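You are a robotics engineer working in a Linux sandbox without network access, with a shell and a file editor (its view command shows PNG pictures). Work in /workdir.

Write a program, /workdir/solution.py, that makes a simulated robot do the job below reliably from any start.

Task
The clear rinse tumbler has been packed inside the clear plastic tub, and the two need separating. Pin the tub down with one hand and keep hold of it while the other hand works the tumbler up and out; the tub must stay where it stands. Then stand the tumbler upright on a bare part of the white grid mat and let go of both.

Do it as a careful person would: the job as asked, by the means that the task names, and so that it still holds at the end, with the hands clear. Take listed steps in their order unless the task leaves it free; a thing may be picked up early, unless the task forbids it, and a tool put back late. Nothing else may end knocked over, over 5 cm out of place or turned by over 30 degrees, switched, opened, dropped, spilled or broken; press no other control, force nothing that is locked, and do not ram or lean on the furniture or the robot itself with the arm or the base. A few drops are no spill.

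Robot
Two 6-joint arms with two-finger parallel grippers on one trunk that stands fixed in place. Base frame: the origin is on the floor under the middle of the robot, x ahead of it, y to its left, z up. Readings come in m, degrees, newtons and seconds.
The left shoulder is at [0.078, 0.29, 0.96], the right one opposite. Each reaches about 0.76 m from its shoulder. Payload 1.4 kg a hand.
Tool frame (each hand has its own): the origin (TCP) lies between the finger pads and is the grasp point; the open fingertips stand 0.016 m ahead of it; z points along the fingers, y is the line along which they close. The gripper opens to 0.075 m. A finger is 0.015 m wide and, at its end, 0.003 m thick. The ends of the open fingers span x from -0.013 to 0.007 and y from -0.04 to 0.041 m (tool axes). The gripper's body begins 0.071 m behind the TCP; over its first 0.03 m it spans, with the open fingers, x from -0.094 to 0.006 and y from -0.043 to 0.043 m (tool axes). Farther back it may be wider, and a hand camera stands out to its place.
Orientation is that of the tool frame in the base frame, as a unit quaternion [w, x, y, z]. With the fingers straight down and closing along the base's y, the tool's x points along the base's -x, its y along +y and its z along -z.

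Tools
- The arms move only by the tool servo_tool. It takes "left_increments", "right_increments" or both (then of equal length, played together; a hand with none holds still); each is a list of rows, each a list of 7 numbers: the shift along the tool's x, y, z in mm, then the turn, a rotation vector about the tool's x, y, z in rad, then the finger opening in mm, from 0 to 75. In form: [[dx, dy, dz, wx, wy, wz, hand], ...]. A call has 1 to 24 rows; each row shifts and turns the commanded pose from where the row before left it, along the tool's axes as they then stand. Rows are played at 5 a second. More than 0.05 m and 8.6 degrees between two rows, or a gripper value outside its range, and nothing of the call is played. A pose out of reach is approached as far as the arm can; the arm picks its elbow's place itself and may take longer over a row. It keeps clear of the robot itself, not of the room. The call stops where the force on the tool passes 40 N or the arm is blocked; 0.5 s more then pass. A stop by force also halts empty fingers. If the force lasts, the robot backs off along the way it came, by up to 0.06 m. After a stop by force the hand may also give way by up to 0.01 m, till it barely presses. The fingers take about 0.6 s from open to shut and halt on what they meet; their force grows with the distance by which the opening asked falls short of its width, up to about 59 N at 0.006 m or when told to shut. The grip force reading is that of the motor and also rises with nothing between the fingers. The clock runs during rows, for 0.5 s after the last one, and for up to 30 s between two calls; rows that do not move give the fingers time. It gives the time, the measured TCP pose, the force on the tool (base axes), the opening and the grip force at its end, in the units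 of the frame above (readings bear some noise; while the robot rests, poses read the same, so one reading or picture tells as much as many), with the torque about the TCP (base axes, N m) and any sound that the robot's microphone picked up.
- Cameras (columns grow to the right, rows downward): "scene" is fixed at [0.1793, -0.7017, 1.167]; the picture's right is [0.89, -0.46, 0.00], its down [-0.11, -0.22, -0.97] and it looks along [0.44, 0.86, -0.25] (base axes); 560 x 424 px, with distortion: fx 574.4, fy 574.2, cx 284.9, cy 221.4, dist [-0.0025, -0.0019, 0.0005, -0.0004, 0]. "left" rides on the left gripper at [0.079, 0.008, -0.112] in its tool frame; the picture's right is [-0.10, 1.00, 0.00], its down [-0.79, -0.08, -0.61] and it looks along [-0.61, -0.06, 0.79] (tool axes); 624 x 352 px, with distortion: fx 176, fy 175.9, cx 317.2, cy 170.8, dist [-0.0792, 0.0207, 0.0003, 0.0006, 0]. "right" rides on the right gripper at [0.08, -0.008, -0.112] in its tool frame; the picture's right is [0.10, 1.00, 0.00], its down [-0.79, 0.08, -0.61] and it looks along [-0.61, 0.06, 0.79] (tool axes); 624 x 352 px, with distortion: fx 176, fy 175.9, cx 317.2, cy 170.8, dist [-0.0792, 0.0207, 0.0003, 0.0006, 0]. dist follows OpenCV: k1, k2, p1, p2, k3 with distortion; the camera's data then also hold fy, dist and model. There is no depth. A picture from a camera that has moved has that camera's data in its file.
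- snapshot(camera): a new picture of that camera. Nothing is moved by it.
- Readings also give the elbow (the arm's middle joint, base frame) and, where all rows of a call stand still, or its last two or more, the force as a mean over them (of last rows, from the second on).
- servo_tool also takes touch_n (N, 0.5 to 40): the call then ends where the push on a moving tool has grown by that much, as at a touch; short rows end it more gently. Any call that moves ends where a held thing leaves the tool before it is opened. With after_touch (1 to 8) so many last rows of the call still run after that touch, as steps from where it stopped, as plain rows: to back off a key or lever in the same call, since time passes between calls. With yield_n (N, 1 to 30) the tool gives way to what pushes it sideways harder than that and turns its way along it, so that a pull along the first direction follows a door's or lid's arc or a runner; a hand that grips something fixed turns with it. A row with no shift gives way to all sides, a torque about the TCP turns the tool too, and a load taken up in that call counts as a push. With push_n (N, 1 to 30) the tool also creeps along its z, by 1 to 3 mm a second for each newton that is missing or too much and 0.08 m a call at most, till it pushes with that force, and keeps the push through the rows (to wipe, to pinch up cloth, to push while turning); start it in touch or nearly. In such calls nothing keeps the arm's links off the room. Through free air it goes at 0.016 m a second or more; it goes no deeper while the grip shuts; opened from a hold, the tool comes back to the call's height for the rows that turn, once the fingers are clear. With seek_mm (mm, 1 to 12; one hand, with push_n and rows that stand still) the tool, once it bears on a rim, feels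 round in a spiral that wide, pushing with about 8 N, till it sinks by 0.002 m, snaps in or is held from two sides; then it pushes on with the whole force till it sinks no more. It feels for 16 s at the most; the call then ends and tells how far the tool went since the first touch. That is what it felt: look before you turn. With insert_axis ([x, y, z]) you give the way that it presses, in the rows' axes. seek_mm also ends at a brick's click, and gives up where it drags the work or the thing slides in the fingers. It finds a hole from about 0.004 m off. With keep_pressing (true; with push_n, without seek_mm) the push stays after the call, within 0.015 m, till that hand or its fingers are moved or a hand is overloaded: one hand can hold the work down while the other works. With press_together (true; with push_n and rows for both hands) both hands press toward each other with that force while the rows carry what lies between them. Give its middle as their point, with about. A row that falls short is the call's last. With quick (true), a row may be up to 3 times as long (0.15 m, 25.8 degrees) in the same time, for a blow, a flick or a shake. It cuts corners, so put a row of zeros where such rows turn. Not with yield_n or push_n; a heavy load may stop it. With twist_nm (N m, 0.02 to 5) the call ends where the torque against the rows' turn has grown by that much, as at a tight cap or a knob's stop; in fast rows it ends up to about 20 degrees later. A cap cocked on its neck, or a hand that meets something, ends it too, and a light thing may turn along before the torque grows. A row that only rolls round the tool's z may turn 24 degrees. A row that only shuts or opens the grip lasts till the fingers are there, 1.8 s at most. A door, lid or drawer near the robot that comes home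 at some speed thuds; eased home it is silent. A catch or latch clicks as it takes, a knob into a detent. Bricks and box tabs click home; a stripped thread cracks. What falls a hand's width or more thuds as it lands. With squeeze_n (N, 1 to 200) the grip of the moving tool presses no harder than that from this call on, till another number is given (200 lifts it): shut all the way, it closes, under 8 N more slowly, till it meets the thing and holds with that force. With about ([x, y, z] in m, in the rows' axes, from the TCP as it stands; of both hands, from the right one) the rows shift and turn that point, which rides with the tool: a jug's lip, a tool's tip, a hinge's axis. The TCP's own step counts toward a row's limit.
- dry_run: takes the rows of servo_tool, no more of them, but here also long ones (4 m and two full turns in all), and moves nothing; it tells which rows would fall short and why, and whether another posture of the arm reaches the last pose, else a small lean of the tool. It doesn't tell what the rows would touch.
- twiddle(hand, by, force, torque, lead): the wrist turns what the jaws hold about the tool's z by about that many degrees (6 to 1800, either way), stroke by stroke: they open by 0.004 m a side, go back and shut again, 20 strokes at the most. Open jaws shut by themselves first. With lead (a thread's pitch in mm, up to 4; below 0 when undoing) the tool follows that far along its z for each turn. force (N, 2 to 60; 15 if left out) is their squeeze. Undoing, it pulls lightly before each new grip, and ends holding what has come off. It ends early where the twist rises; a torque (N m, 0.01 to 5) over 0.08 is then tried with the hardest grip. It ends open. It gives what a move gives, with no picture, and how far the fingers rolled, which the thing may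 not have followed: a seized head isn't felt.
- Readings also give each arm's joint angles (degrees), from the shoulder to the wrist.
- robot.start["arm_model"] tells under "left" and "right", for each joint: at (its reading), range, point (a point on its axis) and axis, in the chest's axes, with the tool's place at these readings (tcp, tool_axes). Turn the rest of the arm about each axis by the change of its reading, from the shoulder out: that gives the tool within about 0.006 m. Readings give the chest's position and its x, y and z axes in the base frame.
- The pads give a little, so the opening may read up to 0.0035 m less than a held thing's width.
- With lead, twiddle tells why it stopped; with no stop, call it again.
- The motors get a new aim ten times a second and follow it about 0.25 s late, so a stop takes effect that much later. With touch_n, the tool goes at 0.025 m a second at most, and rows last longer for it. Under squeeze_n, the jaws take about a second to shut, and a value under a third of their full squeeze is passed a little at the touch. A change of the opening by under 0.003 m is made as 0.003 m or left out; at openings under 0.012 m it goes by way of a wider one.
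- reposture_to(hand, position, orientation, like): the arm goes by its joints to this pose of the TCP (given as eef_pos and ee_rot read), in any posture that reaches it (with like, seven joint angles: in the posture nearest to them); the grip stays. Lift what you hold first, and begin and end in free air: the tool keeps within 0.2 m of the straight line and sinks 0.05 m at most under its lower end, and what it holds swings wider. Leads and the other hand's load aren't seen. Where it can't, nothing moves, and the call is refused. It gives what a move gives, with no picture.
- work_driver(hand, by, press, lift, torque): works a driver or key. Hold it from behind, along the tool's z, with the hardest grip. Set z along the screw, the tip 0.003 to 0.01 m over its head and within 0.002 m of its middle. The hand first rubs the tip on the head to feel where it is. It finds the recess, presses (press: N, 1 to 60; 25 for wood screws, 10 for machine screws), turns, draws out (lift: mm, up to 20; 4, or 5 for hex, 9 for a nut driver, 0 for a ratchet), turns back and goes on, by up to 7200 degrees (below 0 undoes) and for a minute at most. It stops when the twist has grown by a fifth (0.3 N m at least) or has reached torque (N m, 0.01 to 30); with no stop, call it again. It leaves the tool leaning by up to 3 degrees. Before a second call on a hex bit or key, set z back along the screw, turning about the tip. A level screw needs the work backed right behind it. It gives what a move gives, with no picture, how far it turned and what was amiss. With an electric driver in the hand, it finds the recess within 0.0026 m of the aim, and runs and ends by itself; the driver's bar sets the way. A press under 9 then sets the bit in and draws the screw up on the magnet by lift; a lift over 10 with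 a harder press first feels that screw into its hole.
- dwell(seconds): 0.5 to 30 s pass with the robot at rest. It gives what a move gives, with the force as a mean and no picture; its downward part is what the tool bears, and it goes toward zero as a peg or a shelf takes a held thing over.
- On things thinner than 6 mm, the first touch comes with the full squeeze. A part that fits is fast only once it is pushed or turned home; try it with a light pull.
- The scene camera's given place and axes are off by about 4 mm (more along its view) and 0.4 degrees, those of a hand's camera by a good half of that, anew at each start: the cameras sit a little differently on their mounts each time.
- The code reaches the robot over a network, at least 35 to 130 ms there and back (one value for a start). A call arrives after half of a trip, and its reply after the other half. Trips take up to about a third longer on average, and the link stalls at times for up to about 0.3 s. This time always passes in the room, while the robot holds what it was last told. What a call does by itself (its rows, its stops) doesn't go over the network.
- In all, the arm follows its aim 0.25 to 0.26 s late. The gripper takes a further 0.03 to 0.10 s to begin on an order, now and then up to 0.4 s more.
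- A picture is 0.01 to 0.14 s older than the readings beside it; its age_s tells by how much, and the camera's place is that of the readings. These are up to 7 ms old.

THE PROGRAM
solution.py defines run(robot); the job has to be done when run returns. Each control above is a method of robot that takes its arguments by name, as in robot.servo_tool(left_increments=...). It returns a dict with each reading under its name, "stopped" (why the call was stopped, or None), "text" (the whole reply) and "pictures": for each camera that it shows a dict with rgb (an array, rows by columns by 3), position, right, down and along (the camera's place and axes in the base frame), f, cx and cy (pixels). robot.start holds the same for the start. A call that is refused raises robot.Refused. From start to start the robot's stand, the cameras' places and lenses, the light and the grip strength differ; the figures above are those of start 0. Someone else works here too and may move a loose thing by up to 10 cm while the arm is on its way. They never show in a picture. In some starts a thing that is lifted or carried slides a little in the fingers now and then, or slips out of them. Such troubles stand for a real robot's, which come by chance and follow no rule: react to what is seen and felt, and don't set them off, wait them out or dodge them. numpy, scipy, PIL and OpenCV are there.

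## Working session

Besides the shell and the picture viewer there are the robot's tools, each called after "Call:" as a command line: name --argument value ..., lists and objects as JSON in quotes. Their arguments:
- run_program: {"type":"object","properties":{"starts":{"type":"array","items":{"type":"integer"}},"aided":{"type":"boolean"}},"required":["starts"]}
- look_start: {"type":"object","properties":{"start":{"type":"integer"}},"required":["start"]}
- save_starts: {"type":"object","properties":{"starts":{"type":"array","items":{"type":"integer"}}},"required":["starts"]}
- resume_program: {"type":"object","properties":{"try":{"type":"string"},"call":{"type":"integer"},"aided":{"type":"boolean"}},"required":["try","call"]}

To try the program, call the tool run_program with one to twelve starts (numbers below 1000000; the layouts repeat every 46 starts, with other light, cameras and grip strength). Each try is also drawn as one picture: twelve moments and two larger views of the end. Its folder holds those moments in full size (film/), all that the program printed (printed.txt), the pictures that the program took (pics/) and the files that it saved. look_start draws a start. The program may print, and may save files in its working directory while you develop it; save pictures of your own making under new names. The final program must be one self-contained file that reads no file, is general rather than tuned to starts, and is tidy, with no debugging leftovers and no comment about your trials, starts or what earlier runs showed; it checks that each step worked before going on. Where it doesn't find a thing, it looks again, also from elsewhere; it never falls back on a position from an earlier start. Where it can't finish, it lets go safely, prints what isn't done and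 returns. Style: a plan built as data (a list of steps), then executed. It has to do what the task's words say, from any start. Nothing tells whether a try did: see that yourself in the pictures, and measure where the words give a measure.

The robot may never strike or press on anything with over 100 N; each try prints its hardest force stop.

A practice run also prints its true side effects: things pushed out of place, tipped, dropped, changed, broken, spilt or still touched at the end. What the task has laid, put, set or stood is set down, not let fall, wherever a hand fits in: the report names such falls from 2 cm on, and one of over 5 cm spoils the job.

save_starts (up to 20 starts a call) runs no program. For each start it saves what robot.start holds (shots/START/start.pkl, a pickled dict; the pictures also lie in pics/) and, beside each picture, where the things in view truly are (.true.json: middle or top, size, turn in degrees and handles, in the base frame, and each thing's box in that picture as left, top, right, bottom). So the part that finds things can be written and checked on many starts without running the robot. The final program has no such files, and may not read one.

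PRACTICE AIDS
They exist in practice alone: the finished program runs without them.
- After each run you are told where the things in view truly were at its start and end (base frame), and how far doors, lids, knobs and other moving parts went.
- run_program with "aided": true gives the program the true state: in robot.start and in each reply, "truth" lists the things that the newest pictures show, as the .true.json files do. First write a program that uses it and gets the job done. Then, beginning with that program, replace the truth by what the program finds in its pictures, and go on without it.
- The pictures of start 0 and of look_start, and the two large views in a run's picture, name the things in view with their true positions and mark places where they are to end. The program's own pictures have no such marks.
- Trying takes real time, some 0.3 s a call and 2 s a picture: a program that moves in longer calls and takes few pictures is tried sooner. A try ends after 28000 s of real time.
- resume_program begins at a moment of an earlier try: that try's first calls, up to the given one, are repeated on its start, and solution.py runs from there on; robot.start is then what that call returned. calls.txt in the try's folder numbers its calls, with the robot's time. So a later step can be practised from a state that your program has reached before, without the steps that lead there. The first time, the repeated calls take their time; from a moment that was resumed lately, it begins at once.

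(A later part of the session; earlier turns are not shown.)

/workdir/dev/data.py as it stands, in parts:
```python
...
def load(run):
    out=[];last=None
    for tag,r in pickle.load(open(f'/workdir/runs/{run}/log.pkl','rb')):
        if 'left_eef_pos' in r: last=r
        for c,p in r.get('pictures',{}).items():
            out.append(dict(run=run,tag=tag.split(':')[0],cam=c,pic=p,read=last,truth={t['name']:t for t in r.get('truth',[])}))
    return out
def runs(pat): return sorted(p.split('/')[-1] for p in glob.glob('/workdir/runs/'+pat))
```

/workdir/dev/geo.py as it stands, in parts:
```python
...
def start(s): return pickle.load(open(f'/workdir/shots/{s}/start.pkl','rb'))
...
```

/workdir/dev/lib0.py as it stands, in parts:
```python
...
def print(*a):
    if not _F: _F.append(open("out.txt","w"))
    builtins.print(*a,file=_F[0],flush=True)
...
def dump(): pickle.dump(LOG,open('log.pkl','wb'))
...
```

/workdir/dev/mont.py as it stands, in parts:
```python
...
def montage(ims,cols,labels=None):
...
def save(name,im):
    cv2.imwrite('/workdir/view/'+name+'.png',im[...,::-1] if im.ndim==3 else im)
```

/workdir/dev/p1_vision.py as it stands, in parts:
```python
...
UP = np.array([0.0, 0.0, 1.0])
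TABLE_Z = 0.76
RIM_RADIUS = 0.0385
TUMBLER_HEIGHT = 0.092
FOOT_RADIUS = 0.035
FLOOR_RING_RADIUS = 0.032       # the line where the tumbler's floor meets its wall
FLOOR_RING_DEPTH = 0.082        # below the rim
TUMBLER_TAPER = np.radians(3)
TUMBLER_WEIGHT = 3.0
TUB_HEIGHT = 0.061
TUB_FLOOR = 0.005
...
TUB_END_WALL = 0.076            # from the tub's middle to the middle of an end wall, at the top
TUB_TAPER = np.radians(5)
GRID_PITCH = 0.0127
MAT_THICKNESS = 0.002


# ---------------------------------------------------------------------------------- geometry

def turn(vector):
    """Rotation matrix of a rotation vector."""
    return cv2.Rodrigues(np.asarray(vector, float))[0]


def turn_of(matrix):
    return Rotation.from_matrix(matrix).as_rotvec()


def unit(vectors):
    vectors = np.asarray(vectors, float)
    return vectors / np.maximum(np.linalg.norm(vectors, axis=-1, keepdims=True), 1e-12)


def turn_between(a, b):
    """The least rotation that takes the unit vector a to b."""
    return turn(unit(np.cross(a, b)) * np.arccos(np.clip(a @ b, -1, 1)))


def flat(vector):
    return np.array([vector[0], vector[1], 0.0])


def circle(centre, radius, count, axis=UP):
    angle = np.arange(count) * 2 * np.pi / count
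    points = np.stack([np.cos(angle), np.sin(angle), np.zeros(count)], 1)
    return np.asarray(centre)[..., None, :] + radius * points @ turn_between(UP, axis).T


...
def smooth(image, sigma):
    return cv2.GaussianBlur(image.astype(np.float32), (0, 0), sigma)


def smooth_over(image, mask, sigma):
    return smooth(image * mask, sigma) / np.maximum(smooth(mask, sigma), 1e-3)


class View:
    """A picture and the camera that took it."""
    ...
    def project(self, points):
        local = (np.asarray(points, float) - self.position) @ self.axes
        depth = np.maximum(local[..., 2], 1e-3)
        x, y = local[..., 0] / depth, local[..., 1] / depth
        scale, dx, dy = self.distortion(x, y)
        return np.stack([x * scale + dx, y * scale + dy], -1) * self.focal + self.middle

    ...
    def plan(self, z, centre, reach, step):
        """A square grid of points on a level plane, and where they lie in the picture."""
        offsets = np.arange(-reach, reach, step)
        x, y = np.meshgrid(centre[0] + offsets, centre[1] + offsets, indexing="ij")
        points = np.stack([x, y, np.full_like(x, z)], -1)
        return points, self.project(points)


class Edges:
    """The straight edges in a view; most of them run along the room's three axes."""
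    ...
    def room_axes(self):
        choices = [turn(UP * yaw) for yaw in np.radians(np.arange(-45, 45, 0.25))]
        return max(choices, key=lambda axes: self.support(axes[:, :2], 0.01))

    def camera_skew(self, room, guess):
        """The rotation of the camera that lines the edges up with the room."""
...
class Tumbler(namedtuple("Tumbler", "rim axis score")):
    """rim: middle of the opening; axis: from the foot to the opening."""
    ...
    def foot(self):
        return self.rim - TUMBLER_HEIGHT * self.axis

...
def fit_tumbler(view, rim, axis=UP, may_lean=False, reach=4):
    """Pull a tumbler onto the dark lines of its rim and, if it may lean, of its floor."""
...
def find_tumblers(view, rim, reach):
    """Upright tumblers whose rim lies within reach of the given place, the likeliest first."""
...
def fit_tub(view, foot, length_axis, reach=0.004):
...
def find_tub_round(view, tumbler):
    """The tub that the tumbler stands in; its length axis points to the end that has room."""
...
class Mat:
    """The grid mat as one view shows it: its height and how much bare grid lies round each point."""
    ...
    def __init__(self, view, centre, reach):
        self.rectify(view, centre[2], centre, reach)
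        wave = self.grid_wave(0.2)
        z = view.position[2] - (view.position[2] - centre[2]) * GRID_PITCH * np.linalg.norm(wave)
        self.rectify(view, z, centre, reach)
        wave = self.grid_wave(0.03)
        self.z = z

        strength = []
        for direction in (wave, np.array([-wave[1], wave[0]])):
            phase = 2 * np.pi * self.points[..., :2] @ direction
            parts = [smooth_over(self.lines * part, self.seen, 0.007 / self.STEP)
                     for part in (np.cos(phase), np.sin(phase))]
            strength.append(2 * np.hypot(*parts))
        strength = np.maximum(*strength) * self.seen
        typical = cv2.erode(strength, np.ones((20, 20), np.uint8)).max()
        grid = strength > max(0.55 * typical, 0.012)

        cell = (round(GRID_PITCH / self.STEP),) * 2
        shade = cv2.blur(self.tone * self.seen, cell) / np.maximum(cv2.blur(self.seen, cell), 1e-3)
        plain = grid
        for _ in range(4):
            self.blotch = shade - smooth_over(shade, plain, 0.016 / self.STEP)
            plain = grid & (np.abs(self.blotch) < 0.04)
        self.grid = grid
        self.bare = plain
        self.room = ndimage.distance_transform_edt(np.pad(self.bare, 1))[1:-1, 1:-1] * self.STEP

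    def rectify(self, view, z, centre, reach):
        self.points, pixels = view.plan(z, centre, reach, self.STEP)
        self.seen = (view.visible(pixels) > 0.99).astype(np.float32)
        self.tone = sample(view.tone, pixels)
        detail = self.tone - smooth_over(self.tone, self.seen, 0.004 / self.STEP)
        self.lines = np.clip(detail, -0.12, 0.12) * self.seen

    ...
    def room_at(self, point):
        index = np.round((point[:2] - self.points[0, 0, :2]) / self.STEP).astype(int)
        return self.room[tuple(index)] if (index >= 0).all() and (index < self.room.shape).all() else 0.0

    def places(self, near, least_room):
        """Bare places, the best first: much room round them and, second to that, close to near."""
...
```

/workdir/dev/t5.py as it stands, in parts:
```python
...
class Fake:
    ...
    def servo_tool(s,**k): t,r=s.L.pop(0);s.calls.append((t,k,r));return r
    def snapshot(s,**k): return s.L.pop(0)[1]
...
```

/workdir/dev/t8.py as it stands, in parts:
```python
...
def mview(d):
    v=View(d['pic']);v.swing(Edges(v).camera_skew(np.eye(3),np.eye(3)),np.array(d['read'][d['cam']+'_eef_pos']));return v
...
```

View /workdir/view/m.png

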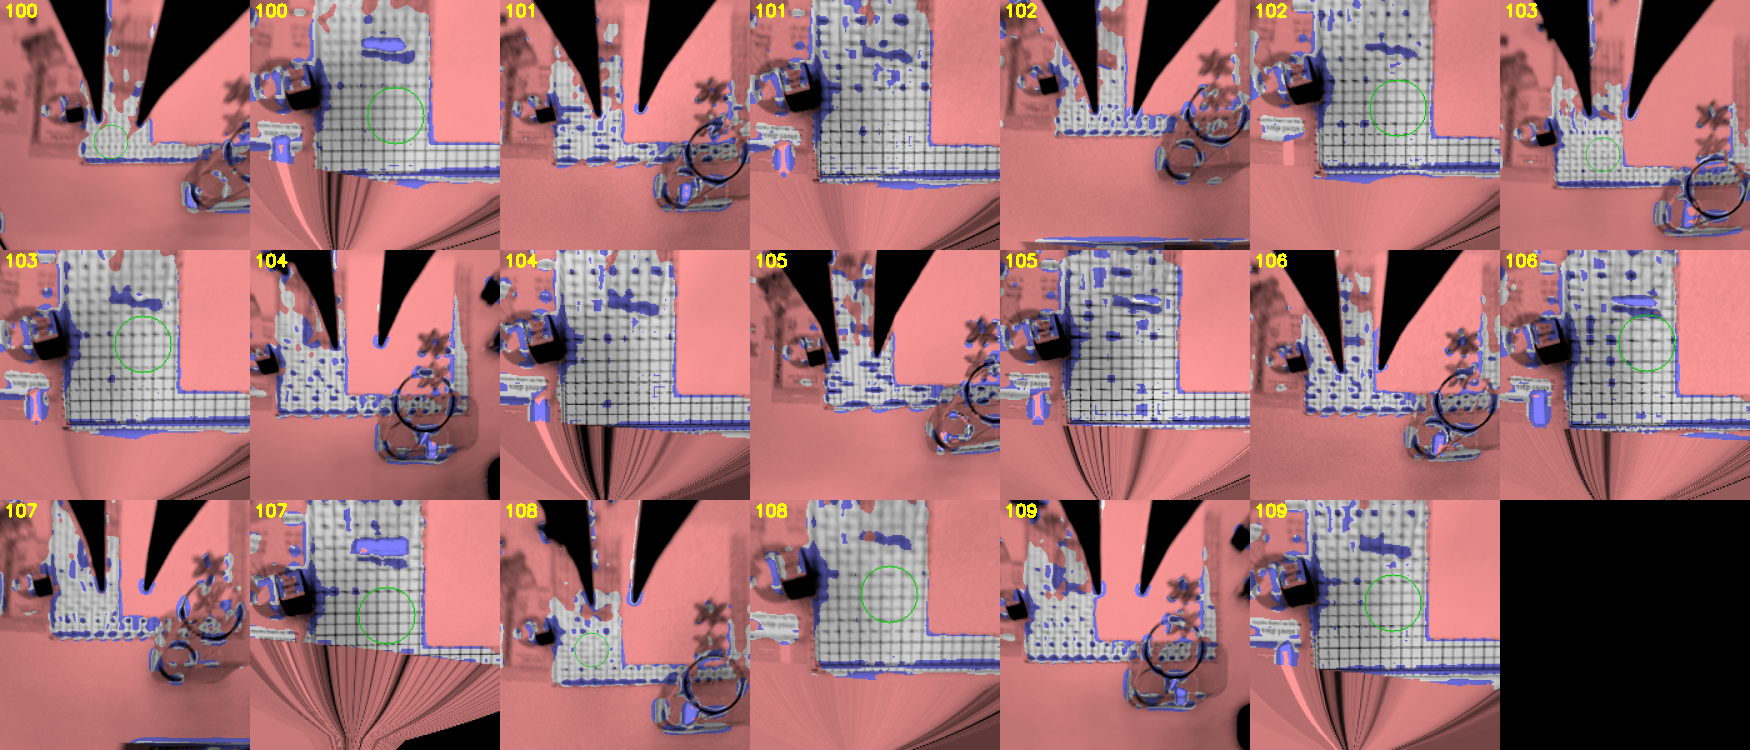

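```bash
cd /workdir/dev; sed -i 's/^FLOOR_RING_RADIUS = 0.032 /FLOOR_RING_RADIUS = 0.0337/; s/^FLOOR_RING_DEPTH = 0.082 /FLOOR_RING_DEPTH = 0.0824/' p1_vision.py; cat > t9.py <<'E'
import sys;sys.path.insert(0,'/workdir/dev')
from t8 import *
ims=[];lab=[];C=[]
for run in runs('007*'):
    D=load(run);t=np.array(D[0]['truth']['box for scraps']['centre'])
    for d in D:
        if d['cam']=='left' and d['tag'] in('mat','survey'):
            v=mview(d);C.append((run,d['tag'],v,t))
pickle.dump(C,open('cmat.pkl','wb'))
E
python t9.py; cat > t10.py <<'E'
import sys;sys.path.insert(0,'/workdir/dev')
from t8 import *
C=pickle.load(open('cmat.pkl','rb'));A=[];B=[];O=[]
def blot(m,shade):
    plain=m.grid
    for _ in range(4):
        b=shade-smooth_over(shade,plain,0.016/m.STEP);plain=m.grid&(np.abs(b)<0.03)
    return b
def show(m,b):
    g=np.clip(128+b*1600,0,255);im=np.dstack([g]*3);im[~m.grid]*=[1,.6,.6];im[m.grid&(np.abs(b)>0.03)]*=[.5,.5,1];im[m.grid&(b<-0.03),2]=200
    return im.astype(np.uint8)[::-1,::-1]
for run,tag,v,t in C:
    if tag!='mat':continue
    m=Mat(v,np.array([t[0]+0.16,t[1]+0.2,0.762]),0.13)
    O.append(np.clip((m.tone-np.median(m.tone[m.grid]))*400+150,0,255).astype(np.uint8)[::-1,::-1])
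    A.append(show(m,blot(m,smooth_over(m.tone,m.seen,0.0055/m.STEP))))
    cl=cv2.morphologyEx(smooth(m.tone,0.8),cv2.MORPH_CLOSE,np.ones((7,7),np.uint8))
    B.append(show(m,blot(m,smooth_over(cl,m.seen,0.003/m.STEP))))
save('m',montage(O+A+B,10))
E
python t10.py
```

```text
(no output)
```

View /workdir/view/m.png

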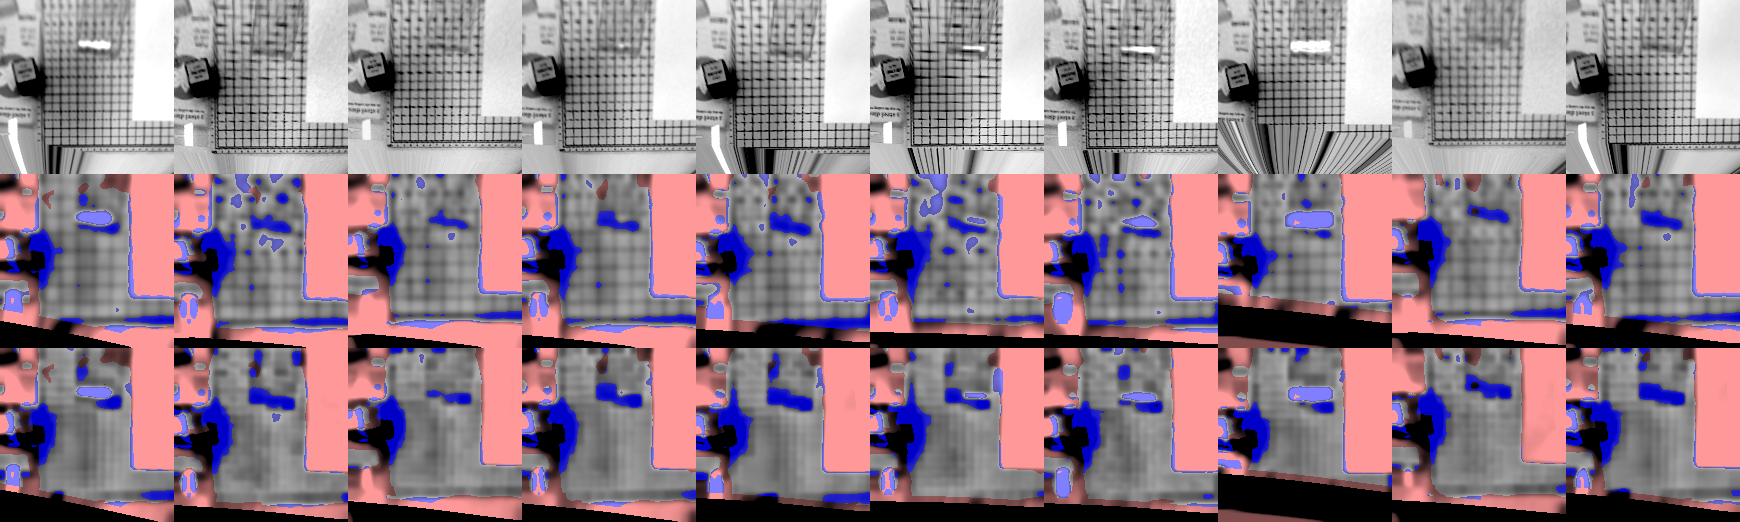

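```bash
cd /workdir/dev; python - <<'E'
s=open('p1_vision.py').read()
a=s.index("        cell = (round(GRID_PITCH")
b=s.index("    def rectify")
s=s[:a]+'''        # With the lines wiped off, a clear thing on the grid shows as a sharp change of shade.
        shade = cv2.morphologyEx(smooth(self.tone, 0.8), cv2.MORPH_CLOSE, np.ones((7, 7), np.uint8))
        shade = smooth_over(shade, self.seen, 0.003 / self.STEP)
        plain = grid
        for _ in range(4):
            plain = grid & (np.abs(shade - smooth_over(shade, plain, 0.016 / self.STEP)) < 0.03)
        self.grid = grid
        self.bare = grid & ~ndimage.binary_opening(~plain, np.ones((3, 5)))
        self.room = ndimage.distance_transform_edt(np.pad(self.bare, 1))[1:-1, 1:-1] * self.STEP

'''+s[b:]
open('p1_vision.py','w').write(s)
E
cat > t11.py <<'E'
import sys;sys.path.insert(0,'/workdir/dev')
from t8 import *
C=pickle.load(open('cmat.pkl','rb'));ims=[]
for run,tag,v,t in C:
    c=np.array([0.58,0.1,0.762]) if tag=='survey' else np.array([t[0]+0.13,t[1]+0.2,0.762]);m=Mat(v,c,0.25 if tag=='survey' else 0.15)
    pl=next(m.places(t,0.02),None);print(run[-3:],tag,f"{np.round((pl-t)[:2]*1000)} room {m.room_at(pl)*1000:.0f}" if pl is not None else 'none',end=' | ' if tag=='survey' else '\n')
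D=load('005_start14');print([(d['tag'],d['cam']) for d in D])
E
python t11.py; cat e2.py | tail -30; ls ../runs/005_start14 ../runs/005_start14/pics | head -80
```

```text
100 survey [ 101.  208.] room 31 | 100 mat [ 123.  194.] room 59
101 survey [ 110.  215.] room 43 | 101 mat [ 118.  193.] room 58
102 survey [ 101.  156.] room 27 | 102 mat [ 127.  191.] room 60
103 survey [ 132.  191.] room 58 | 103 mat [ 120.  196.] room 59
104 survey [ 119.  193.] room 53 | 104 mat [ 132.  197.] room 57
105 survey [ 128.  212.] room 48 | 105 mat [ 124.  193.] room 57
106 survey [ 106.  171.] room 36 | 106 mat [ 117.  196.] room 56
107 survey [ 116.  218.] room 45 | 107 mat [ 151.  203.] room 50
108 survey [ 130.  191.] room 54 | 108 mat [ 132.  196.] room 60
109 survey [ 128.  198.] room 56 | 109 mat [ 129.  197.] room 58
[('', 'left'), ('', 'right'), ('', 'scene'), ('', 'left'), ('', 'right'), ('', 'scene'), ('', 'left'), ('', 'right'), ('', 'scene'), ('', 'left'), ('', 'right'), ('', 'scene'), ('', 'left'), ('', 'right'), ('', 'scene'), ('', 'left'), ('', 'right'), ('', 'scene'), ('', 'scene'), ('', 'scene'), ('', 'scene'), ('', 'scene'), ('', 'left'), ('', 'right'), ('', 'scene'), ('', 'left'), ('', 'right'), ('', 'scene'), ('', 'left'), ('', 'right'), ('', 'scene'), ('', 'left'), ('', 'right'), ('', 'scene'), ('', 'left'), ('', 'right'), ('', 'scene'), ('', 'left'), ('', 'right'), ('', 'scene')]
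        b.go('b',left=(L+z(0.90),R),right=(T+z(0.86),R))
        b.snap('left right scene')
        b.go('c',right=(T+z(0.808),R),step=0.012)
        b.snap('left right scene')
        b.rel('pinch','right',[0,0,0],0,hold=5,squeeze_n=25)
        b.snap('left right scene')
        b.rel('press','right',[0,0,-0.005],hold=3)
        b.go('d',left=(L+z(0.842),R),step=0.012)
        b.snap('left right scene')
        b.rel('pinch','left',[0,0,0],0,hold=5,squeeze_n=30)
        b.snap('left right scene')
        for k in range(4):
            b.rel('lift','left',[0,0,0.008],step=0.004,hold=2)
            b.snap('scene')
        b.go('lift',left=(L+z(0.93),R),step=0.01,hold=2)
        b.snap('left right scene')
        S=A([t[0]+0.125,t[1]+0.205+0.038,0])
        b.go('carry',left=(S+z(0.93),R),step=0.02)
        b.snap('left right scene')
        b.go('low',left=(S+z(0.86),R),step=0.02)
        b.snap('left right scene')
        b.go('set',left=(S+z(0.82),R),step=0.004,touch_n=4)
        b.snap('left right scene')
        b.rel('open','left',[0,0,0],25,hold=4)
        b.snap('left right scene')
        b.rel('up','left',[0,0,0.07],step=0.015)
        b.rel('open','right',[0,0,0],25,hold=4)
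        b.rel('up','right',[0,0,0.07],step=0.015)
        b.snap('left right scene')
    finally: dump()
../runs/005_start14:
calls.txt
film
film.png
log.pkl
pics
printed.txt
solution.py

../runs/005_start14/pics:
000_left.json
000_left.png
000_right.json
000_right.png
000_scene.json
000_scene.png
002_left.json
002_left.png
003_right.json
003_right.png
004_scene.json
004_scene.png
008_left.json
008_left.png
009_right.json
009_right.png
010_scene.json
010_scene.png
012_left.json
012_left.png
013_right.json
013_right.png
014_scene.json
014_scene.png
016_left.json
016_left.png
017_right.json
017_right.png
018_scene.json
018_scene.png
021_left.json
021_left.png
022_right.json
022_right.png
023_scene.json
023_scene.png
025_left.json
025_left.png
026_right.json
026_right.png
027_scene.json
027_scene.png
029_scene.json
029_scene.png
031_scene.json
031_scene.png
033_scene.json
033_scene.png
035_scene.json
035_scene.png
037_left.json
037_left.png
038_right.json
038_right.png
039_scene.json
039_scene.png
041_left.json
041_left.png
042_right.json
042_right.png
043_scene.json
043_scene.png
045_left.json
045_left.png
046_right.json
046_right.png
047_scene.json
047_scene.png
049_left.json
049_left.png
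```

```bash
cd /workdir/dev; cat > t12.py <<'E'
import sys;sys.path.insert(0,'/workdir/dev')
from t8 import *
D=[d for d in load('005_start14') if d['cam']=='left'];ims=[]
for d in D[5:11]:
    v=mview(d);p=np.array(d['read']['left_eef_pos'])
    seed=p+[0,-0.037,0.013]
    f=max([fit_tumbler(v,seed+[dx,0,dz],may_lean=True) for dx in(-0.005,0,0.005) for dz in (-0.008,0,0.008)],key=lambda f:f.score)
    im=cv2.resize(v.rgb,None,fx=3,fy=3,interpolation=cv2.INTER_CUBIC)
    for ring in (circle(f.rim,RIM_RADIUS,40,f.axis),circle(f.rim-FLOOR_RING_DEPTH*f.axis,FLOOR_RING_RADIUS,30,f.axis)):
        for u in v.project(ring):cv2.circle(im,tuple(int(x) for x in u*3+1),1,(255,0,0),-1)
    tr=d['truth'].get('brush glass',{})
    print(np.round((f.rim-p)*1000,1),np.degrees(f.axis[:2]),round(f.score,2),'foot z',round(f.foot[2]*1000),tr.get('centre'),tr.get('tilt'))
    ims.append(im[300:1000,650:1200])
save('m',montage(ims,3))
E
python t12.py
```

```text
[  1.1 -35.9  19.6] [-0.4  2.6] 0.31 foot z 777 [0.449, -0.008, 0.816] 2
[  4.6 -36.8  15.9] [ 1.4 -2.5] 0.39 foot z 848 [0.448, 0.014, 0.886] 3
[  3.3 -34.6  20.5] [-2.4  3.9] 0.34 foot z 866 [0.574, 0.176, 0.904] 2
[  3.2 -35.9  19.7] [-0.2  2.9] 0.42 foot z 792 [0.573, 0.177, 0.831] 2
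[  3.3 -35.5  19.4] [ 0.7  2.5] 0.41 foot z 788 [0.568, 0.179, 0.826] 2
[ -0.1 -37.5   0.9] [-0.8  1.4] 0.72 foot z 769 [0.566, 0.178, 0.808] 0
```

View /workdir/view/m.png

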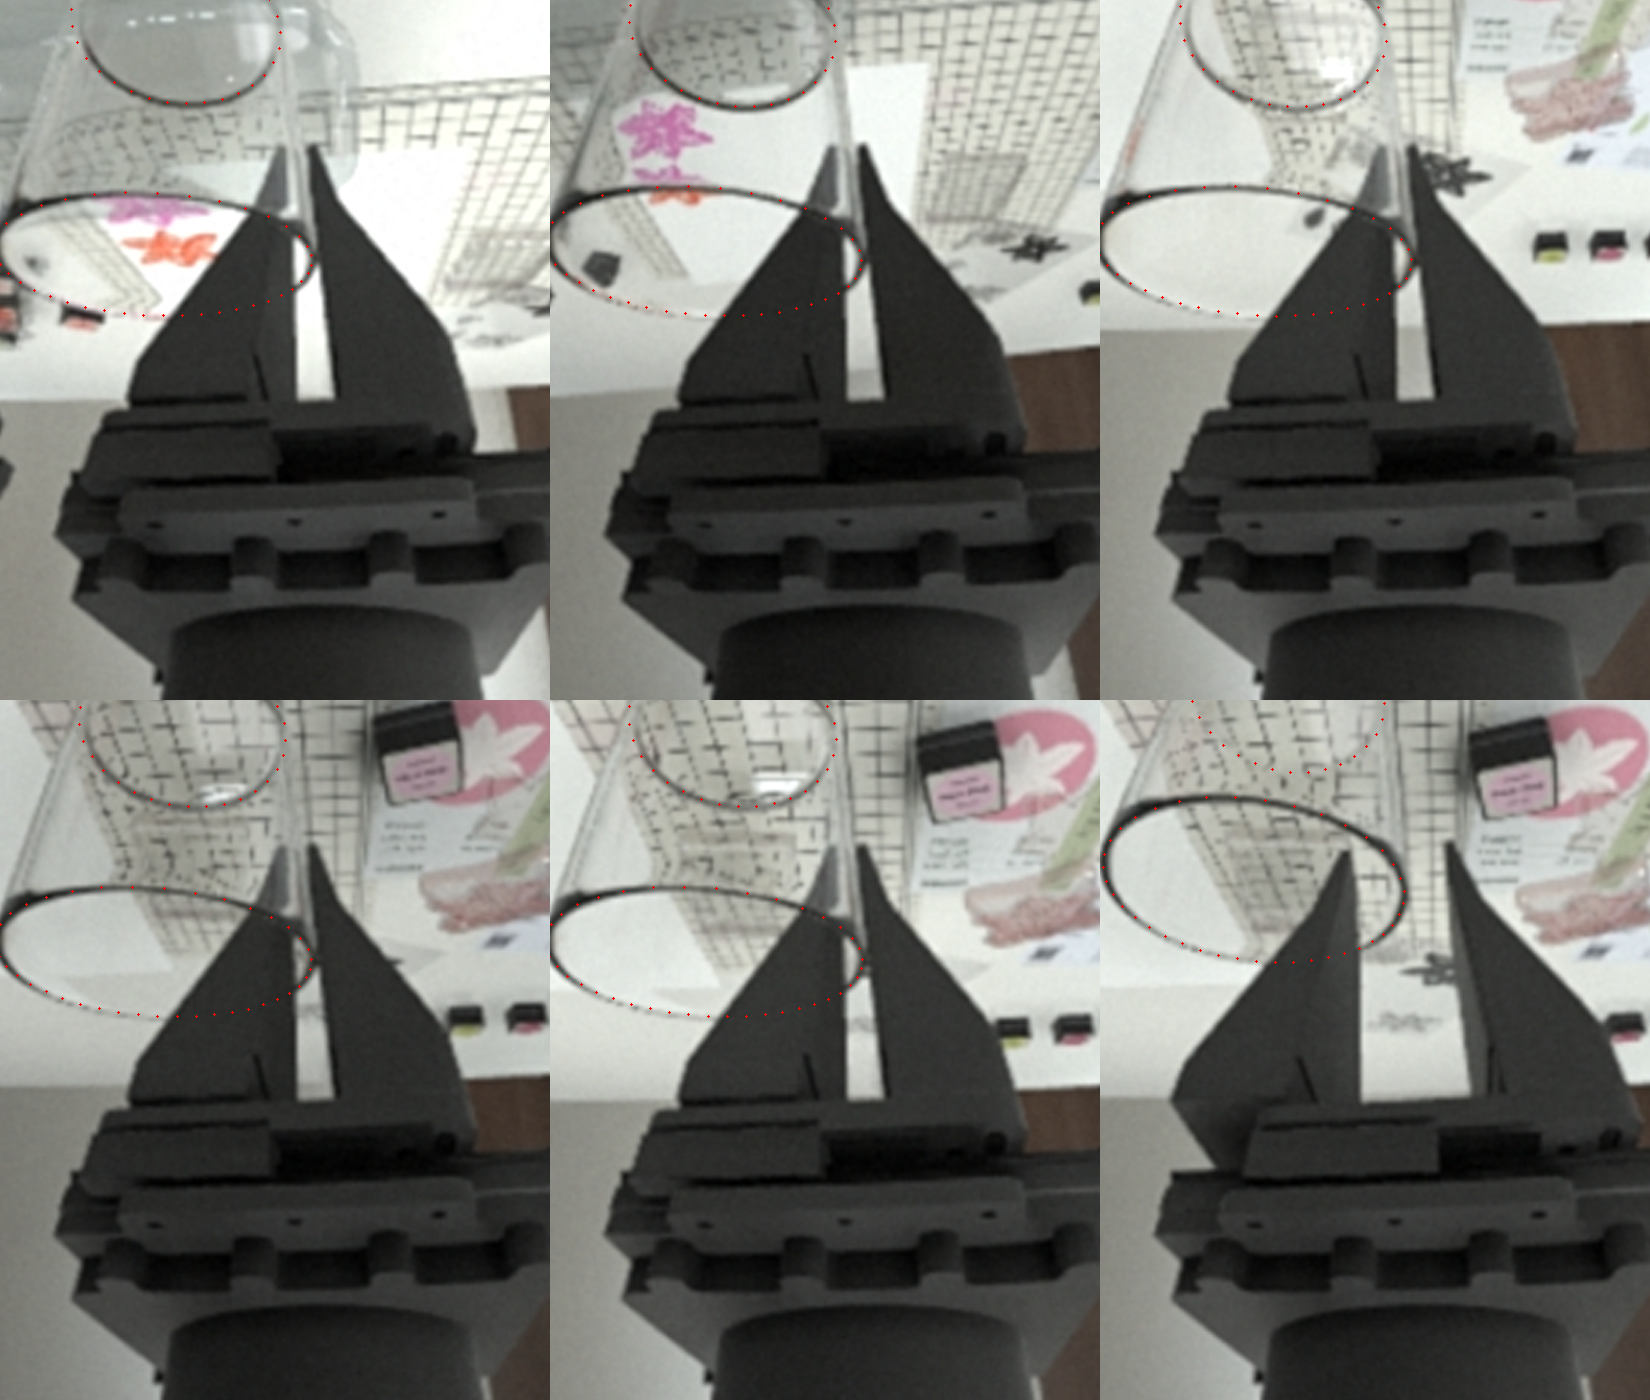

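```bash
cd /workdir/dev; cat > p2_motion.py <<'E'


# ---------------------------------------------------------------------------------- the arms

class Trouble(Exception):
    """A step did not work; the message tells what was seen or felt."""


class Pose(namedtuple("Pose", "position rotation")):
    def shifted(self, shift):
        return Pose(self.position + shift, self.rotation)


def wall_grip(rim, outward, taper, tilt):
    """The tool's pose for pinching a wall below a point of its rim, with the fingers tilted forward."""
    side = outward * np.sign(outward[1])
    normal = (outward * np.cos(taper) - UP * np.sin(taper)) * np.sign(outward[1])
    down = -UP * np.cos(taper) - outward * np.sin(taper)
    along = down * np.cos(tilt) + np.cross(side, UP) * np.sin(tilt)
    rotation = np.column_stack([np.cross(normal, along), normal, along])
    return Pose(rim + GRIP_DEPTH * down + PAD_OFFSET * rotation[:, 0], rotation)


def looking_from(position, tilt=TILTS[0]):
    return Pose(np.array(position, float), turn([0, np.pi - tilt, 0]))


class Arm:
    """The kinematics of one arm."""

    def __init__(self, start, side):
        model = start["arm_model"][side]
        chest, origin = np.array(start["chest axes"]).T, np.array(start["chest position"])
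        self.joints = [index for index, axis in enumerate(model["axis"]) if np.any(axis)]
        self.home = np.radians(model["at"])[self.joints]
        self.limits = np.radians(model["range"])[self.joints]
        self.points = np.array(model["point"])[self.joints] @ chest.T + origin
        self.axes = unit(np.array(model["axis"])[self.joints] @ chest.T)
        self.tool = Pose(chest @ model["tcp"] + origin,
                         Rotation.from_matrix(chest @ np.array(model["tool_axes"]).T).as_matrix())

    def forward(self, angles):
        """The tool's pose and Jacobian."""
        rotation, shift, axes, points = np.eye(3), np.zeros(3), [], []
        for axis, point, angle in zip(self.axes, self.points, angles - self.home):
            axes.append(rotation @ axis)
            points.append(rotation @ point + shift)
            rotation = rotation @ turn(axis * angle)
            shift = points[-1] - rotation @ point
        pose = Pose(rotation @ self.tool.position + shift, rotation @ self.tool.rotation)
        return pose, np.vstack([np.cross(axes, pose.position - np.array(points)).T, np.transpose(axes)])

    def solve(self, goal, angles):
        """The joint angles of a pose, or None where the arm does not reach it."""
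        for _ in range(40):
            pose, jacobian = self.forward(angles)
            error = np.r_[goal.position - pose.position, turn_of(goal.rotation @ pose.rotation.T)]
            if np.linalg.norm(error) < 2e-5:
                return angles
            change = np.linalg.solve(jacobian.T @ jacobian + 1e-5 * np.eye(6), jacobian.T @ error)
            angles = angles + change * min(1, 0.3 / np.abs(change).max())
        return None

    def margin(self, goal):
        """How far the joints stay from their limits at a pose."""
        angles = self.solve(goal, self.home)
        if angles is None:
            return -np.inf
        return np.minimum(angles - self.limits[:, 0], self.limits[:, 1] - angles).min()


class Hand:
    """One hand with its camera. Its poses are meant as that camera sees them, once levelled.

    The joints are soft, so each command leads the wanted angles by the joints' friction, by what
    the load will bend them, and by a bias that is learnt from where the earlier moves ended.
    """

    def __init__(self, robot, readings, side, room):
        self.robot, self.readings, self.side, self.room = robot, readings, side, room
        self.sign = 1 if side == "left" else -1
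        self.arm = Arm(robot.start, side)
        self.skew = np.eye(3)
        self.opening = min(self.width, 0.075)
        self.load = np.zeros(6)
        self.start_afresh()

    def read(self, name):
        return np.array(self.readings[f"{self.side}_{name}"], float)

    @property
    def read_pose(self):
        return Pose(self.read("eef_pos"), Rotation.from_quat(np.roll(self.read("ee_rot"), -1)).as_matrix())

    @property
    def pose(self):
        return Pose(self.read_pose.position, self.skew @ self.read_pose.rotation)

    @property
    def angles(self):
        told = np.radians(self.read("joint angles"))[self.arm.joints]
        solved = self.arm.solve(self.read_pose, told)
        return told if solved is None else solved

    @property
    def width(self):
        return float(self.read("grip_width"))

    @property
    def holds_wall(self):
        return self.opening == 0 and WALL_WIDTHS[0] < self.width < WALL_WIDTHS[1]

    def start_afresh(self):
        """At the start and after a stop, the commanded pose is where the tool stands."""
        self.command = self.arm.forward(self.angles)[0]
        self.drag, self.bias = np.zeros(6), np.zeros(6)

    def play(self, rows, **options):
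        reply = self.robot.servo_tool(**{f"{self.side}_increments": rows}, **options)
        self.readings.update(reply)
        trouble = reply["stopped"] or next((key for key in reply if "out of reach" in key), None)
        if trouble:
            self.start_afresh()
            raise Trouble(f"the {self.side} hand was stopped: {trouble}")

    def move(self, goal, step=FAST, load=None, learn=True):
        """Go straight to a pose. load: the force and torque that the hand is to exert there."""
        begin, angles = self.read_pose, self.angles
        shift = goal.position - begin.position
        swing = turn_of(self.skew.T @ goal.rotation @ begin.rotation.T)
        load = self.load if load is None else load
        count = int(np.clip(np.ceil(max(np.linalg.norm(shift) / step, np.linalg.norm(swing) / (4 * step),
                                        np.linalg.norm(load - self.load) / 2)), 1, 22))
        rows, command, drag = [], self.command, self.drag
        for part in np.arange(1, count + 1) / count:
            part = part if count < 4 else (part + (1 - np.cos(np.pi * part)) / 2) / 2
            solved = self.arm.solve(Pose(begin.position + part * shift, turn(part * swing) @ begin.rotation), angles)
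            if solved is None:
                raise Trouble(f"the {self.side} hand cannot reach {goal.position.round(3)}")
            drag = np.clip(drag + 4 * (solved - angles), -JOINT_FRICTION, JOINT_FRICTION)
            angles = solved
            bend = self.arm.forward(angles)[1].T @ (self.load + part * (load - self.load)) / JOINT_STIFFNESS
            aim = self.arm.forward(angles + drag + bend + self.bias)[0]
            rows.append([*(1000 * command.rotation.T @ (aim.position - command.position)).tolist(),
                         *turn_of(command.rotation.T @ aim.rotation).tolist(), 1000 * self.opening])
            command = aim
        self.command, self.drag, self.load = command, drag, load
        self.play(rows + [[0] * 6 + [1000 * self.opening]])
        note(self, 'move', goal, angles)  #DEV
        if learn:
            self.bias = self.bias + angles - self.angles

    def settle(self, goal, step=FAST):
        """Go to a pose in free air, and correct till the readings agree with it."""
        for _ in range(4):
            self.move(goal, step)
            if (np.linalg.norm(goal.position - self.pose.position) < 0.0012
                    and np.linalg.norm(turn_of(goal.rotation @ self.pose.rotation.T)) < 0.012):
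                break

    def open(self, opening=OPENING):
        self.opening = opening
        self.play([[0] * 6 + [1000 * opening]] * 4)
        note(self, 'open')  #DEV

    def pinch(self, force):
        self.opening = 0
        self.play([[0] * 7] * 8, squeeze_n=force)
        note(self, 'pinch')  #DEV

    def wrench(self, force, point):
        """A force through a point, as force and torque at the tool."""
        return np.r_[force, np.cross(point - self.pose.position, force)]

    def look(self):
        view = View(self.robot.snapshot(camera=self.side)["pictures"][self.side])
        self.skew = Edges(view).camera_skew(self.room, self.skew)
        view.swing(self.skew, self.pose.position)
        say('   look', self.side, 'skew', np.degrees(turn_of(self.skew)).round(1))  #DEV
        return view
E
cat > p3_job.py <<'E'


# ---------------------------------------------------------------------------------- the job

def find_pair(view, rim, reach):
    """The tumbler and the tub round it, or None."""
    pairs = [(tumbler, find_tub_round(view, tumbler)) for tumbler in find_tumblers(view, rim, reach)[:3]]
    say('   pairs', [(a.rim.round(4), round(a.score, 2), b.foot.round(4), b.length_axis[:2].round(3), round(b.score, 2)) for a, b in pairs])  #DEV
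    pairs = [pair for pair in pairs if pair[1].score > 0.5 and pair[0].score + pair[1].score > 1.15]
    return max(pairs, key=lambda pair: pair[0].score + pair[1].score, default=None)


class Job:
    """What is known so far, and the steps of the plan."""

    def __init__(self, robot):
        readings = dict(robot.start)
        room = Edges(View(robot.start["pictures"]["scene"])).room_axes()
        self.hands = [Hand(robot, readings, side, room) for side in ("left", "right")]
        self.picker, self.holder = self.hands
        self.tumbler = self.tub = self.place = self.pinned_at = self.in_hand = None
        self.tilt = TILTS[0]

    def tub_grip(self):
        rim = self.tub.foot + TUB_END_WALL * self.tub.length_axis + TUB_HEIGHT * UP
        grips = [wall_grip(rim, self.tub.length_axis, TUB_TAPER, tilt) for tilt in TILTS]
        return next((grip for grip in grips if self.holder.arm.margin(grip.shifted(HIGH * UP)) > JOINT_MARGIN),
                    grips[0])

    def tumbler_grip(self, rim=None, tilt=None):
        outward = -self.tub.length_axis
        rim = (self.tumbler.rim if rim is None else rim) + (RIM_RADIUS - 0.001) * outward
        return wall_grip(rim, outward, TUMBLER_TAPER, self.tilt if tilt is None else tilt)

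    def find_tub(self):
        for x, y, z in LOOKOUTS:
            for hand in self.hands:
                hand.opening = OPENING
                hand.move(looking_from([x, hand.sign * y, z], np.radians(20)))
            for hand in self.hands:
                pair = find_pair(hand.look(), np.array([x + 0.05, 0, TABLE_Z + TUB_FLOOR + TUMBLER_HEIGHT]), 0.28)
                if pair:
                    self.tumbler, self.tub = pair
                    self.picker, self.holder = self.hands[::1 if self.tub.length_axis[1] < 0 else -1]
                    return
        raise Trouble("no tumbler in a tub is to be seen")

    def find_place(self):
        hand = self.picker
        mat = Mat(hand.look(), flat(hand.pose.position) + [0.15, 0, TABLE_Z + MAT_THICKNESS], 0.25)
        place = next(mat.places(self.tumbler.rim, 0.02), None)
        for _ in range(3):
            say('   place', place)  #DEV
            if place is None:
                break
            hand.move(looking_from(place + 0.15 * UP))
            mat = Mat(hand.look(), place, 0.15)
            seen_from, place = place, next(mat.places(self.tumbler.rim, LEAST_ROOM), None)
            if place is not None and np.linalg.norm(flat(place - seen_from)) < 0.04:
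                self.place = place
                say('   place', place, mat.room_at(place))  #DEV
                for tilt in TILTS:
                    poses = [self.tumbler_grip(rim + rise * UP, tilt) for rise in (0, HIGH)
                             for rim in (self.tumbler.rim, place + TUMBLER_HEIGHT * UP)]
                    say('   tilt', tilt, [round(np.degrees(hand.arm.margin(pose))) for pose in poses])  #DEV
                    if min(hand.arm.margin(pose) for pose in poses) > JOINT_MARGIN:
                        self.tilt = tilt
                        return
        raise Trouble("no bare part of the mat is to be seen")

    def hover(self, hand, grip):
        """Bring a hand high over its grip, following the tub if it has been moved."""
        for _ in range(4):
            aimed = grip()
            hand.move(aimed.shifted(HIGH * UP))
            view = hand.look()
            pair = find_pair(view, self.tumbler.rim, 0.04) or find_pair(view, self.tumbler.rim, 0.16)
            if not pair:
                break
            self.tumbler, self.tub = pair
            if np.linalg.norm(grip().position - aimed.position) < 0.02:
                return
        raise Trouble(f"the {hand.side} hand has lost sight of the tumbler")

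    def pinch_wall(self, hand, grip, force):
        hand.settle(grip.shifted(LOW * UP), SLOW)
        hand.move(grip.shifted(0.012 * UP), SLOW, learn=False)
        if hand.pose.position[2] - grip.position[2] > 0.018:
            raise Trouble(f"the {hand.side} hand met something above the wall")
        hand.settle(grip, SLOW)
        hand.pinch(force)
        if not hand.holds_wall:
            raise Trouble(f"the {hand.side} fingers closed to {hand.width:.4f} m, which is no wall")

    def pin_tub(self):
        hand = self.holder
        self.hover(hand, self.tub_grip)
        hand.settle(self.tub_grip().shifted(LOW * UP))
        tub = fit_tub(hand.look(), self.tub.foot, self.tub.length_axis)
        say('   tub', tub, (tub.foot - self.tub.foot) * 1000)  #DEV
        if tub.score < 0.35:
            raise Trouble("the tub is no longer where it was seen")
        self.tub = tub
        self.pinch_wall(hand, self.tub_grip(), TUB_SQUEEZE)
        hand.move(hand.pose, load=hand.wrench(-PIN_FORCE * UP, tub.foot + 0.015 * tub.length_axis), learn=False)
        self.pinned_at = hand.pose.position

    def check_pin(self):
        if not self.holder.holds_wall:
            raise Trouble("the tub has left the fingers")

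    def take_tumbler(self):
        hand = self.picker
        self.hover(hand, self.tumbler_grip)
        hand.settle(self.tumbler_grip().shifted(LOW * UP))
        tumbler = fit_tumbler(hand.look(), self.tumbler.rim)
        say('   tumbler', tumbler, (tumbler.rim - self.tumbler.rim) * 1000)  #DEV
        if tumbler.score < 0.4:
            raise Trouble("the tumbler is no longer where it was seen")
        self.tumbler = tumbler
        self.pinch_wall(hand, self.tumbler_grip(), TUMBLER_SQUEEZE)
        self.keep_in_hand(tumbler)
        self.see_held(hand.look())

    def keep_in_hand(self, tumbler):
        position, rotation = self.picker.pose
        self.in_hand = Tumbler((tumbler.rim - position) @ rotation, tumbler.axis @ rotation, tumbler.score)

    def held(self):
        if not self.picker.holds_wall:
            raise Trouble("the tumbler has left the fingers")
        position, rotation = self.picker.pose
        return Tumbler(position + rotation @ self.in_hand.rim, rotation @ self.in_hand.axis, self.in_hand.score)

    def see_held(self, view):
        """Measure anew how the tumbler sits in the fingers, as it may have slid."""
        known = self.held()
        fits = [fit_tumbler(view, known.rim - slide * known.axis, known.axis, may_lean=True)
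                for slide in (0, 0.005, 0.01)]
        best = max(fits, key=lambda fit: fit.score)
        say('   held', best.rim.round(4), 'd', ((best.rim - known.rim) * 1000).round(1), 'lean', np.degrees(best.axis[:2]).round(1), 'was', np.degrees(known.axis[:2]).round(1), round(best.score, 2))  #DEV
        if best.score > 0.25:
            self.keep_in_hand(best)

    def holding_at(self, foot):
        """The picker's pose that holds the tumbler upright with its foot at a point."""
        rotation = turn_between(self.held().axis, UP) @ self.picker.pose.rotation
        return Pose(foot - rotation @ (self.in_hand.rim - TUMBLER_HEIGHT * self.in_hand.axis), rotation)

    def draw_out(self):
        hand = self.picker
        begin = hand.pose
        weight = hand.wrench(TUMBLER_WEIGHT * UP, self.held().rim)
        for rise in (0.003, 0.008, 0.016, 0.028, 0.045, 0.062, LIFT):
            self.check_pin()
            hand.move(begin.shifted(rise * UP), SLOW, weight)
            self.held()
        self.see_held(hand.look())
        self.holder.look()  #DEV

    def carry(self):
        hand = self.picker
        height = self.held().foot[2]
        beside = flat(self.place + 0.09 * self.tub.length_axis) + height * UP
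        hand.move(self.holding_at(beside), CARRY)
        view = hand.look()
        self.see_held(view)
        mat = Mat(view, self.place, 0.12)
        place = next(mat.places(self.place, LEAST_ROOM), None)
        say('   place', place, mat.z, None if place is None else mat.room_at(place))  #DEV
        if place is not None:  #DEV
            self.place = place
        hand.move(self.holding_at(self.place + 0.03 * UP), CARRY)

    def set_down(self):
        hand = self.picker
        view = hand.look()
        self.see_held(view)
        mat = Mat(view, self.place, 0.1)
        say('   mat z', mat.z)  #DEV
        foot = flat(self.place) + mat.z * UP
        hand.settle(self.holding_at(foot + 0.012 * UP), SLOW)
        goal = self.holding_at(foot)
        for gap in np.arange(0.006, -0.03, -0.003):
            hand.move(goal.shifted(gap * UP), SLOW, learn=False)
            self.held()
            if hand.pose.position[2] - goal.position[2] - gap > 0.005:
                break
        else:
            raise Trouble("the mat was not felt under the tumbler")
        hand.move(hand.pose, load=np.zeros(6), learn=False)
        self.see_held(hand.look())
        self.tumbler = self.held()

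    def let_go(self, hand):
        if hand.load.any():
            hand.move(hand.pose, load=np.zeros(6), learn=False)
        hand.open()
        hand.move(hand.pose.shifted(0.04 * UP), SLOW)
        hand.move(hand.pose.shifted((HIGH - 0.04) * UP))

    def release_tumbler(self):
        self.let_go(self.picker)
        view = self.picker.look()
        say('   stands', find_tumblers(view, self.tumbler.rim, 0.04))  #DEV

    def release_tub(self):
        self.let_go(self.holder)
        self.holder.look()  #DEV


PLAN = [
    ("find the tub", Job.find_tub),
    ("find a bare part of the mat", Job.find_place),
    ("pin the tub", Job.pin_tub),
    ("take hold of the tumbler", Job.take_tumbler),
    ("draw the tumbler out", Job.draw_out),
    ("carry it to the mat", Job.carry),
    ("set it down", Job.set_down),
    ("let go of the tumbler", Job.release_tumbler),
    ("let go of the tub", Job.release_tub),
]


def run(robot):
    job = Job(robot)
    for name, step in PLAN:
        say('STEP', name)  #DEV
        try:
            step(job)
        except Trouble as trouble:
            print(f"Could not {name}: {trouble}")
            return
E
cat > p4_dev.py <<'E'


import pickle as _pickle, traceback as _tb, time as _time
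np.set_printoptions(precision=4, suppress=True, linewidth=220)
_LOG = []; _OUT = []; _ST = {}
def say(*a):
    if not _OUT: _OUT.append(open("out.txt", "w"))
    print(*a, file=_OUT[0], flush=True)
def _truth():
    t = {x['name']: x for x in _ST.get('truth', [])}
    return ' '.join(f"{k[:3]}{t[k]['centre']} y{t[k].get('yaw')} t{t[k].get('tilt')}" for k in ('brush glass', 'box for scraps') if k in t)
def note(hand, tag, goal=None, angles=None):
    r = hand.readings; s = hand.side; p = hand.pose
    e = '' if goal is None else f"e{((p.position - goal.position) * 1000).round(1)} {np.degrees(turn_of(p.rotation @ goal.rotation.T)).round(1)}"
    say(f"  #{_ST['n']} {r['time']:.1f} {s[0]} {tag} {p.position} {e} F{r[s + '_force']} w{r[s + '_grip_width']} g{r[s + '_grasp_force']}", r.get('sound', ''), _truth() if _ST.get('verbose') else '')
    _LOG.append(('note', dict(side=s, tag=tag, angles=hand.angles, want=angles, drag=hand.drag, bias=hand.bias, load=hand.load, command=hand.command._asdict(), skew=hand.skew, step=_ST.get('step'))))
class _Spy:
    def __init__(s, robot):
        s._r = robot; s.start = robot.start; s.Refused = robot.Refused; _LOG.append(('start', robot.start)); _ST['n'] = 0
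    def __getattr__(s, name):
        def call(**kw):
            r = getattr(s._r, name)(**kw); _ST['n'] += 1
            _LOG.append((f"{_ST.get('step')}:{name}", r))
            if r.get('truth') and name == 'snapshot':
                _ST['truth'] = r['truth']; say('      TRUE', _truth())
            odd = {k: v for k, v in r.items() if not k.startswith(('left_', 'right_', 'chest', 'left joints', 'right joints')) and k not in ('time', 'text', 'truth', 'pictures') and v}
            if odd: say('      ODD', odd)
            return r
        return call
_say = say
def say(*a):
    if a and a[0] == 'STEP': _ST['step'] = a[1]
    _say(*a)
_run = run
def run(robot):
    try:
        _run(_Spy(robot))
    except Exception:
        say(_tb.format_exc()); raise
    finally:
        say('cpu', _time.process_time())
        _pickle.dump(_LOG, open('log.pkl', 'wb'))
E
python - <<'E'
s=open('/workdir/dev/p1_vision.py').read()
s=s.replace('''MAT_THICKNESS = 0.002
''','''MAT_THICKNESS = 0.002
LEAST_ROOM = FOOT_RADIUS + 0.008

JOINT_FRICTION = np.radians([0.15, 0.5, 0.45, 0.4, 0.4, 0.3])
JOINT_STIFFNESS = np.array([80.0, 80, 80, 40, 10, 10])
JOINT_MARGIN = np.radians(10)
TILTS = np.radians([25, 30, 35, 40, 45, 20, 15, 10])
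LOOKOUTS = [(0.39, 0.14, 0.97), (0.33, 0.18, 1.0), (0.47, 0.18, 0.97)]

OPENING = 0.026
GRIP_DEPTH = 0.012              # of the grasp point below a rim
PAD_OFFSET = 0.003              # of the grasp point from the middle of the pads
WALL_WIDTHS = (0.002, 0.012)    # what the fingers read when they hold a wall
TUB_SQUEEZE, TUMBLER_SQUEEZE, PIN_FORCE = 30, 35, 8
HIGH, LOW = 0.11, 0.048         # heights over a grip from which a hand looks
LIFT = TUB_HEIGHT - TUB_FLOOR + 0.018
FAST, CARRY, SLOW = 0.022, 0.014, 0.007     # way in one row
''')
open('/workdir/dev/p1_vision.py','w').write(s)
E
cat > build.sh <<'E'
#!/bin/bash
cd /workdir/dev
if [ "$1" = final ]; then cat p1_vision.py p2_motion.py p3_job.py | grep -v '#DEV' > ../solution.py
else cat p1_vision.py p2_motion.py p3_job.py p4_dev.py > ../solution.py; fi
python -m py_compile ../solution.py && rm -rf ../__pycache__ && wc -l ../solution.py
E
chmod +x build.sh; ./build.sh; cat > t13.py <<'E'
import sys;sys.path.insert(0,'/workdir');sys.dont_write_bytecode=True
from solution import *;import pickle
st=pickle.load(open('/workdir/shots/0/start.pkl','rb'))
class R: start=st
j=Job(R());h=j.picker
print(h.angles-np.radians(h.read('joint angles'))[h.arm.joints], np.degrees(h.arm.limits))
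print(looking_from([0,0,0]).rotation, wall_grip(np.zeros(3),np.array([0,1.,0]),0.05,TILTS[0]), wall_grip(np.zeros(3),np.array([0,-1.,0]),0.09,TILTS[0]))
for x in (0.3,0.395,0.495,0.6):
  print(x,[[round(max(-99,np.degrees(hh.arm.margin(looking_from([x,y,z],t))))) for t in TILTS[[6,0,2,4]]] for hh,y,z in((j.hands[0],0.03,0.955),(j.hands[1],-0.11,0.92),(j.hands[0],0.21,0.93))])
print([[round(max(-99,np.degrees(h.arm.margin(looking_from([x,0.21,0.95],t))))) for t in TILTS[[6,0,2,4]]] for x in(0.52,0.57,0.62,0.65)])
E
python t13.py
```

```text
887 ../solution.py
[ 0.0002 -0.0005  0.0013 -0.0014  0.0015 -0.0006] [[-148.  173.]
 [ -88.  118.]
 [   2.  175.]
 [ -88.   88.]
 [   2.  178.]
 [-118.  118.]]
[[-0.9063  0.      0.4226]
 [ 0.      1.      0.    ]
 [-0.4226  0.     -0.9063]] Pose(position=array([-0.0027, -0.0007, -0.0133]), rotation=array([[-0.9063,  0.    ,  0.4226],
       [-0.0211,  0.9988, -0.0453],
       [-0.4221, -0.05  , -0.9052]])) Pose(position=array([-0.0027,  0.0012, -0.0132]), rotation=array([[-0.9063, -0.    ,  0.4226],
       [ 0.038 ,  0.996 ,  0.0815],
       [-0.4209,  0.0899, -0.9026]]))
0.3 [[25, 33, 42, 50], [37, 46, 47, 40], [37, 45, 37, 28]]
0.395 [[20, 32, 45, 57], [34, 47, 59, 52], [36, 49, 52, 42]]
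0.495 [[-99, 21, 40, 57], [22, 40, 56, 68], [27, 43, 60, 62]]
0.6 [[-99, -99, -99, 40], [-99, -99, 41, 63], [-99, 21, 48, 68]]
[[17, 36, 53, 70], [-99, 27, 48, 67], [-99, -99, 38, 61], [-99, -99, -99, 55]]
```

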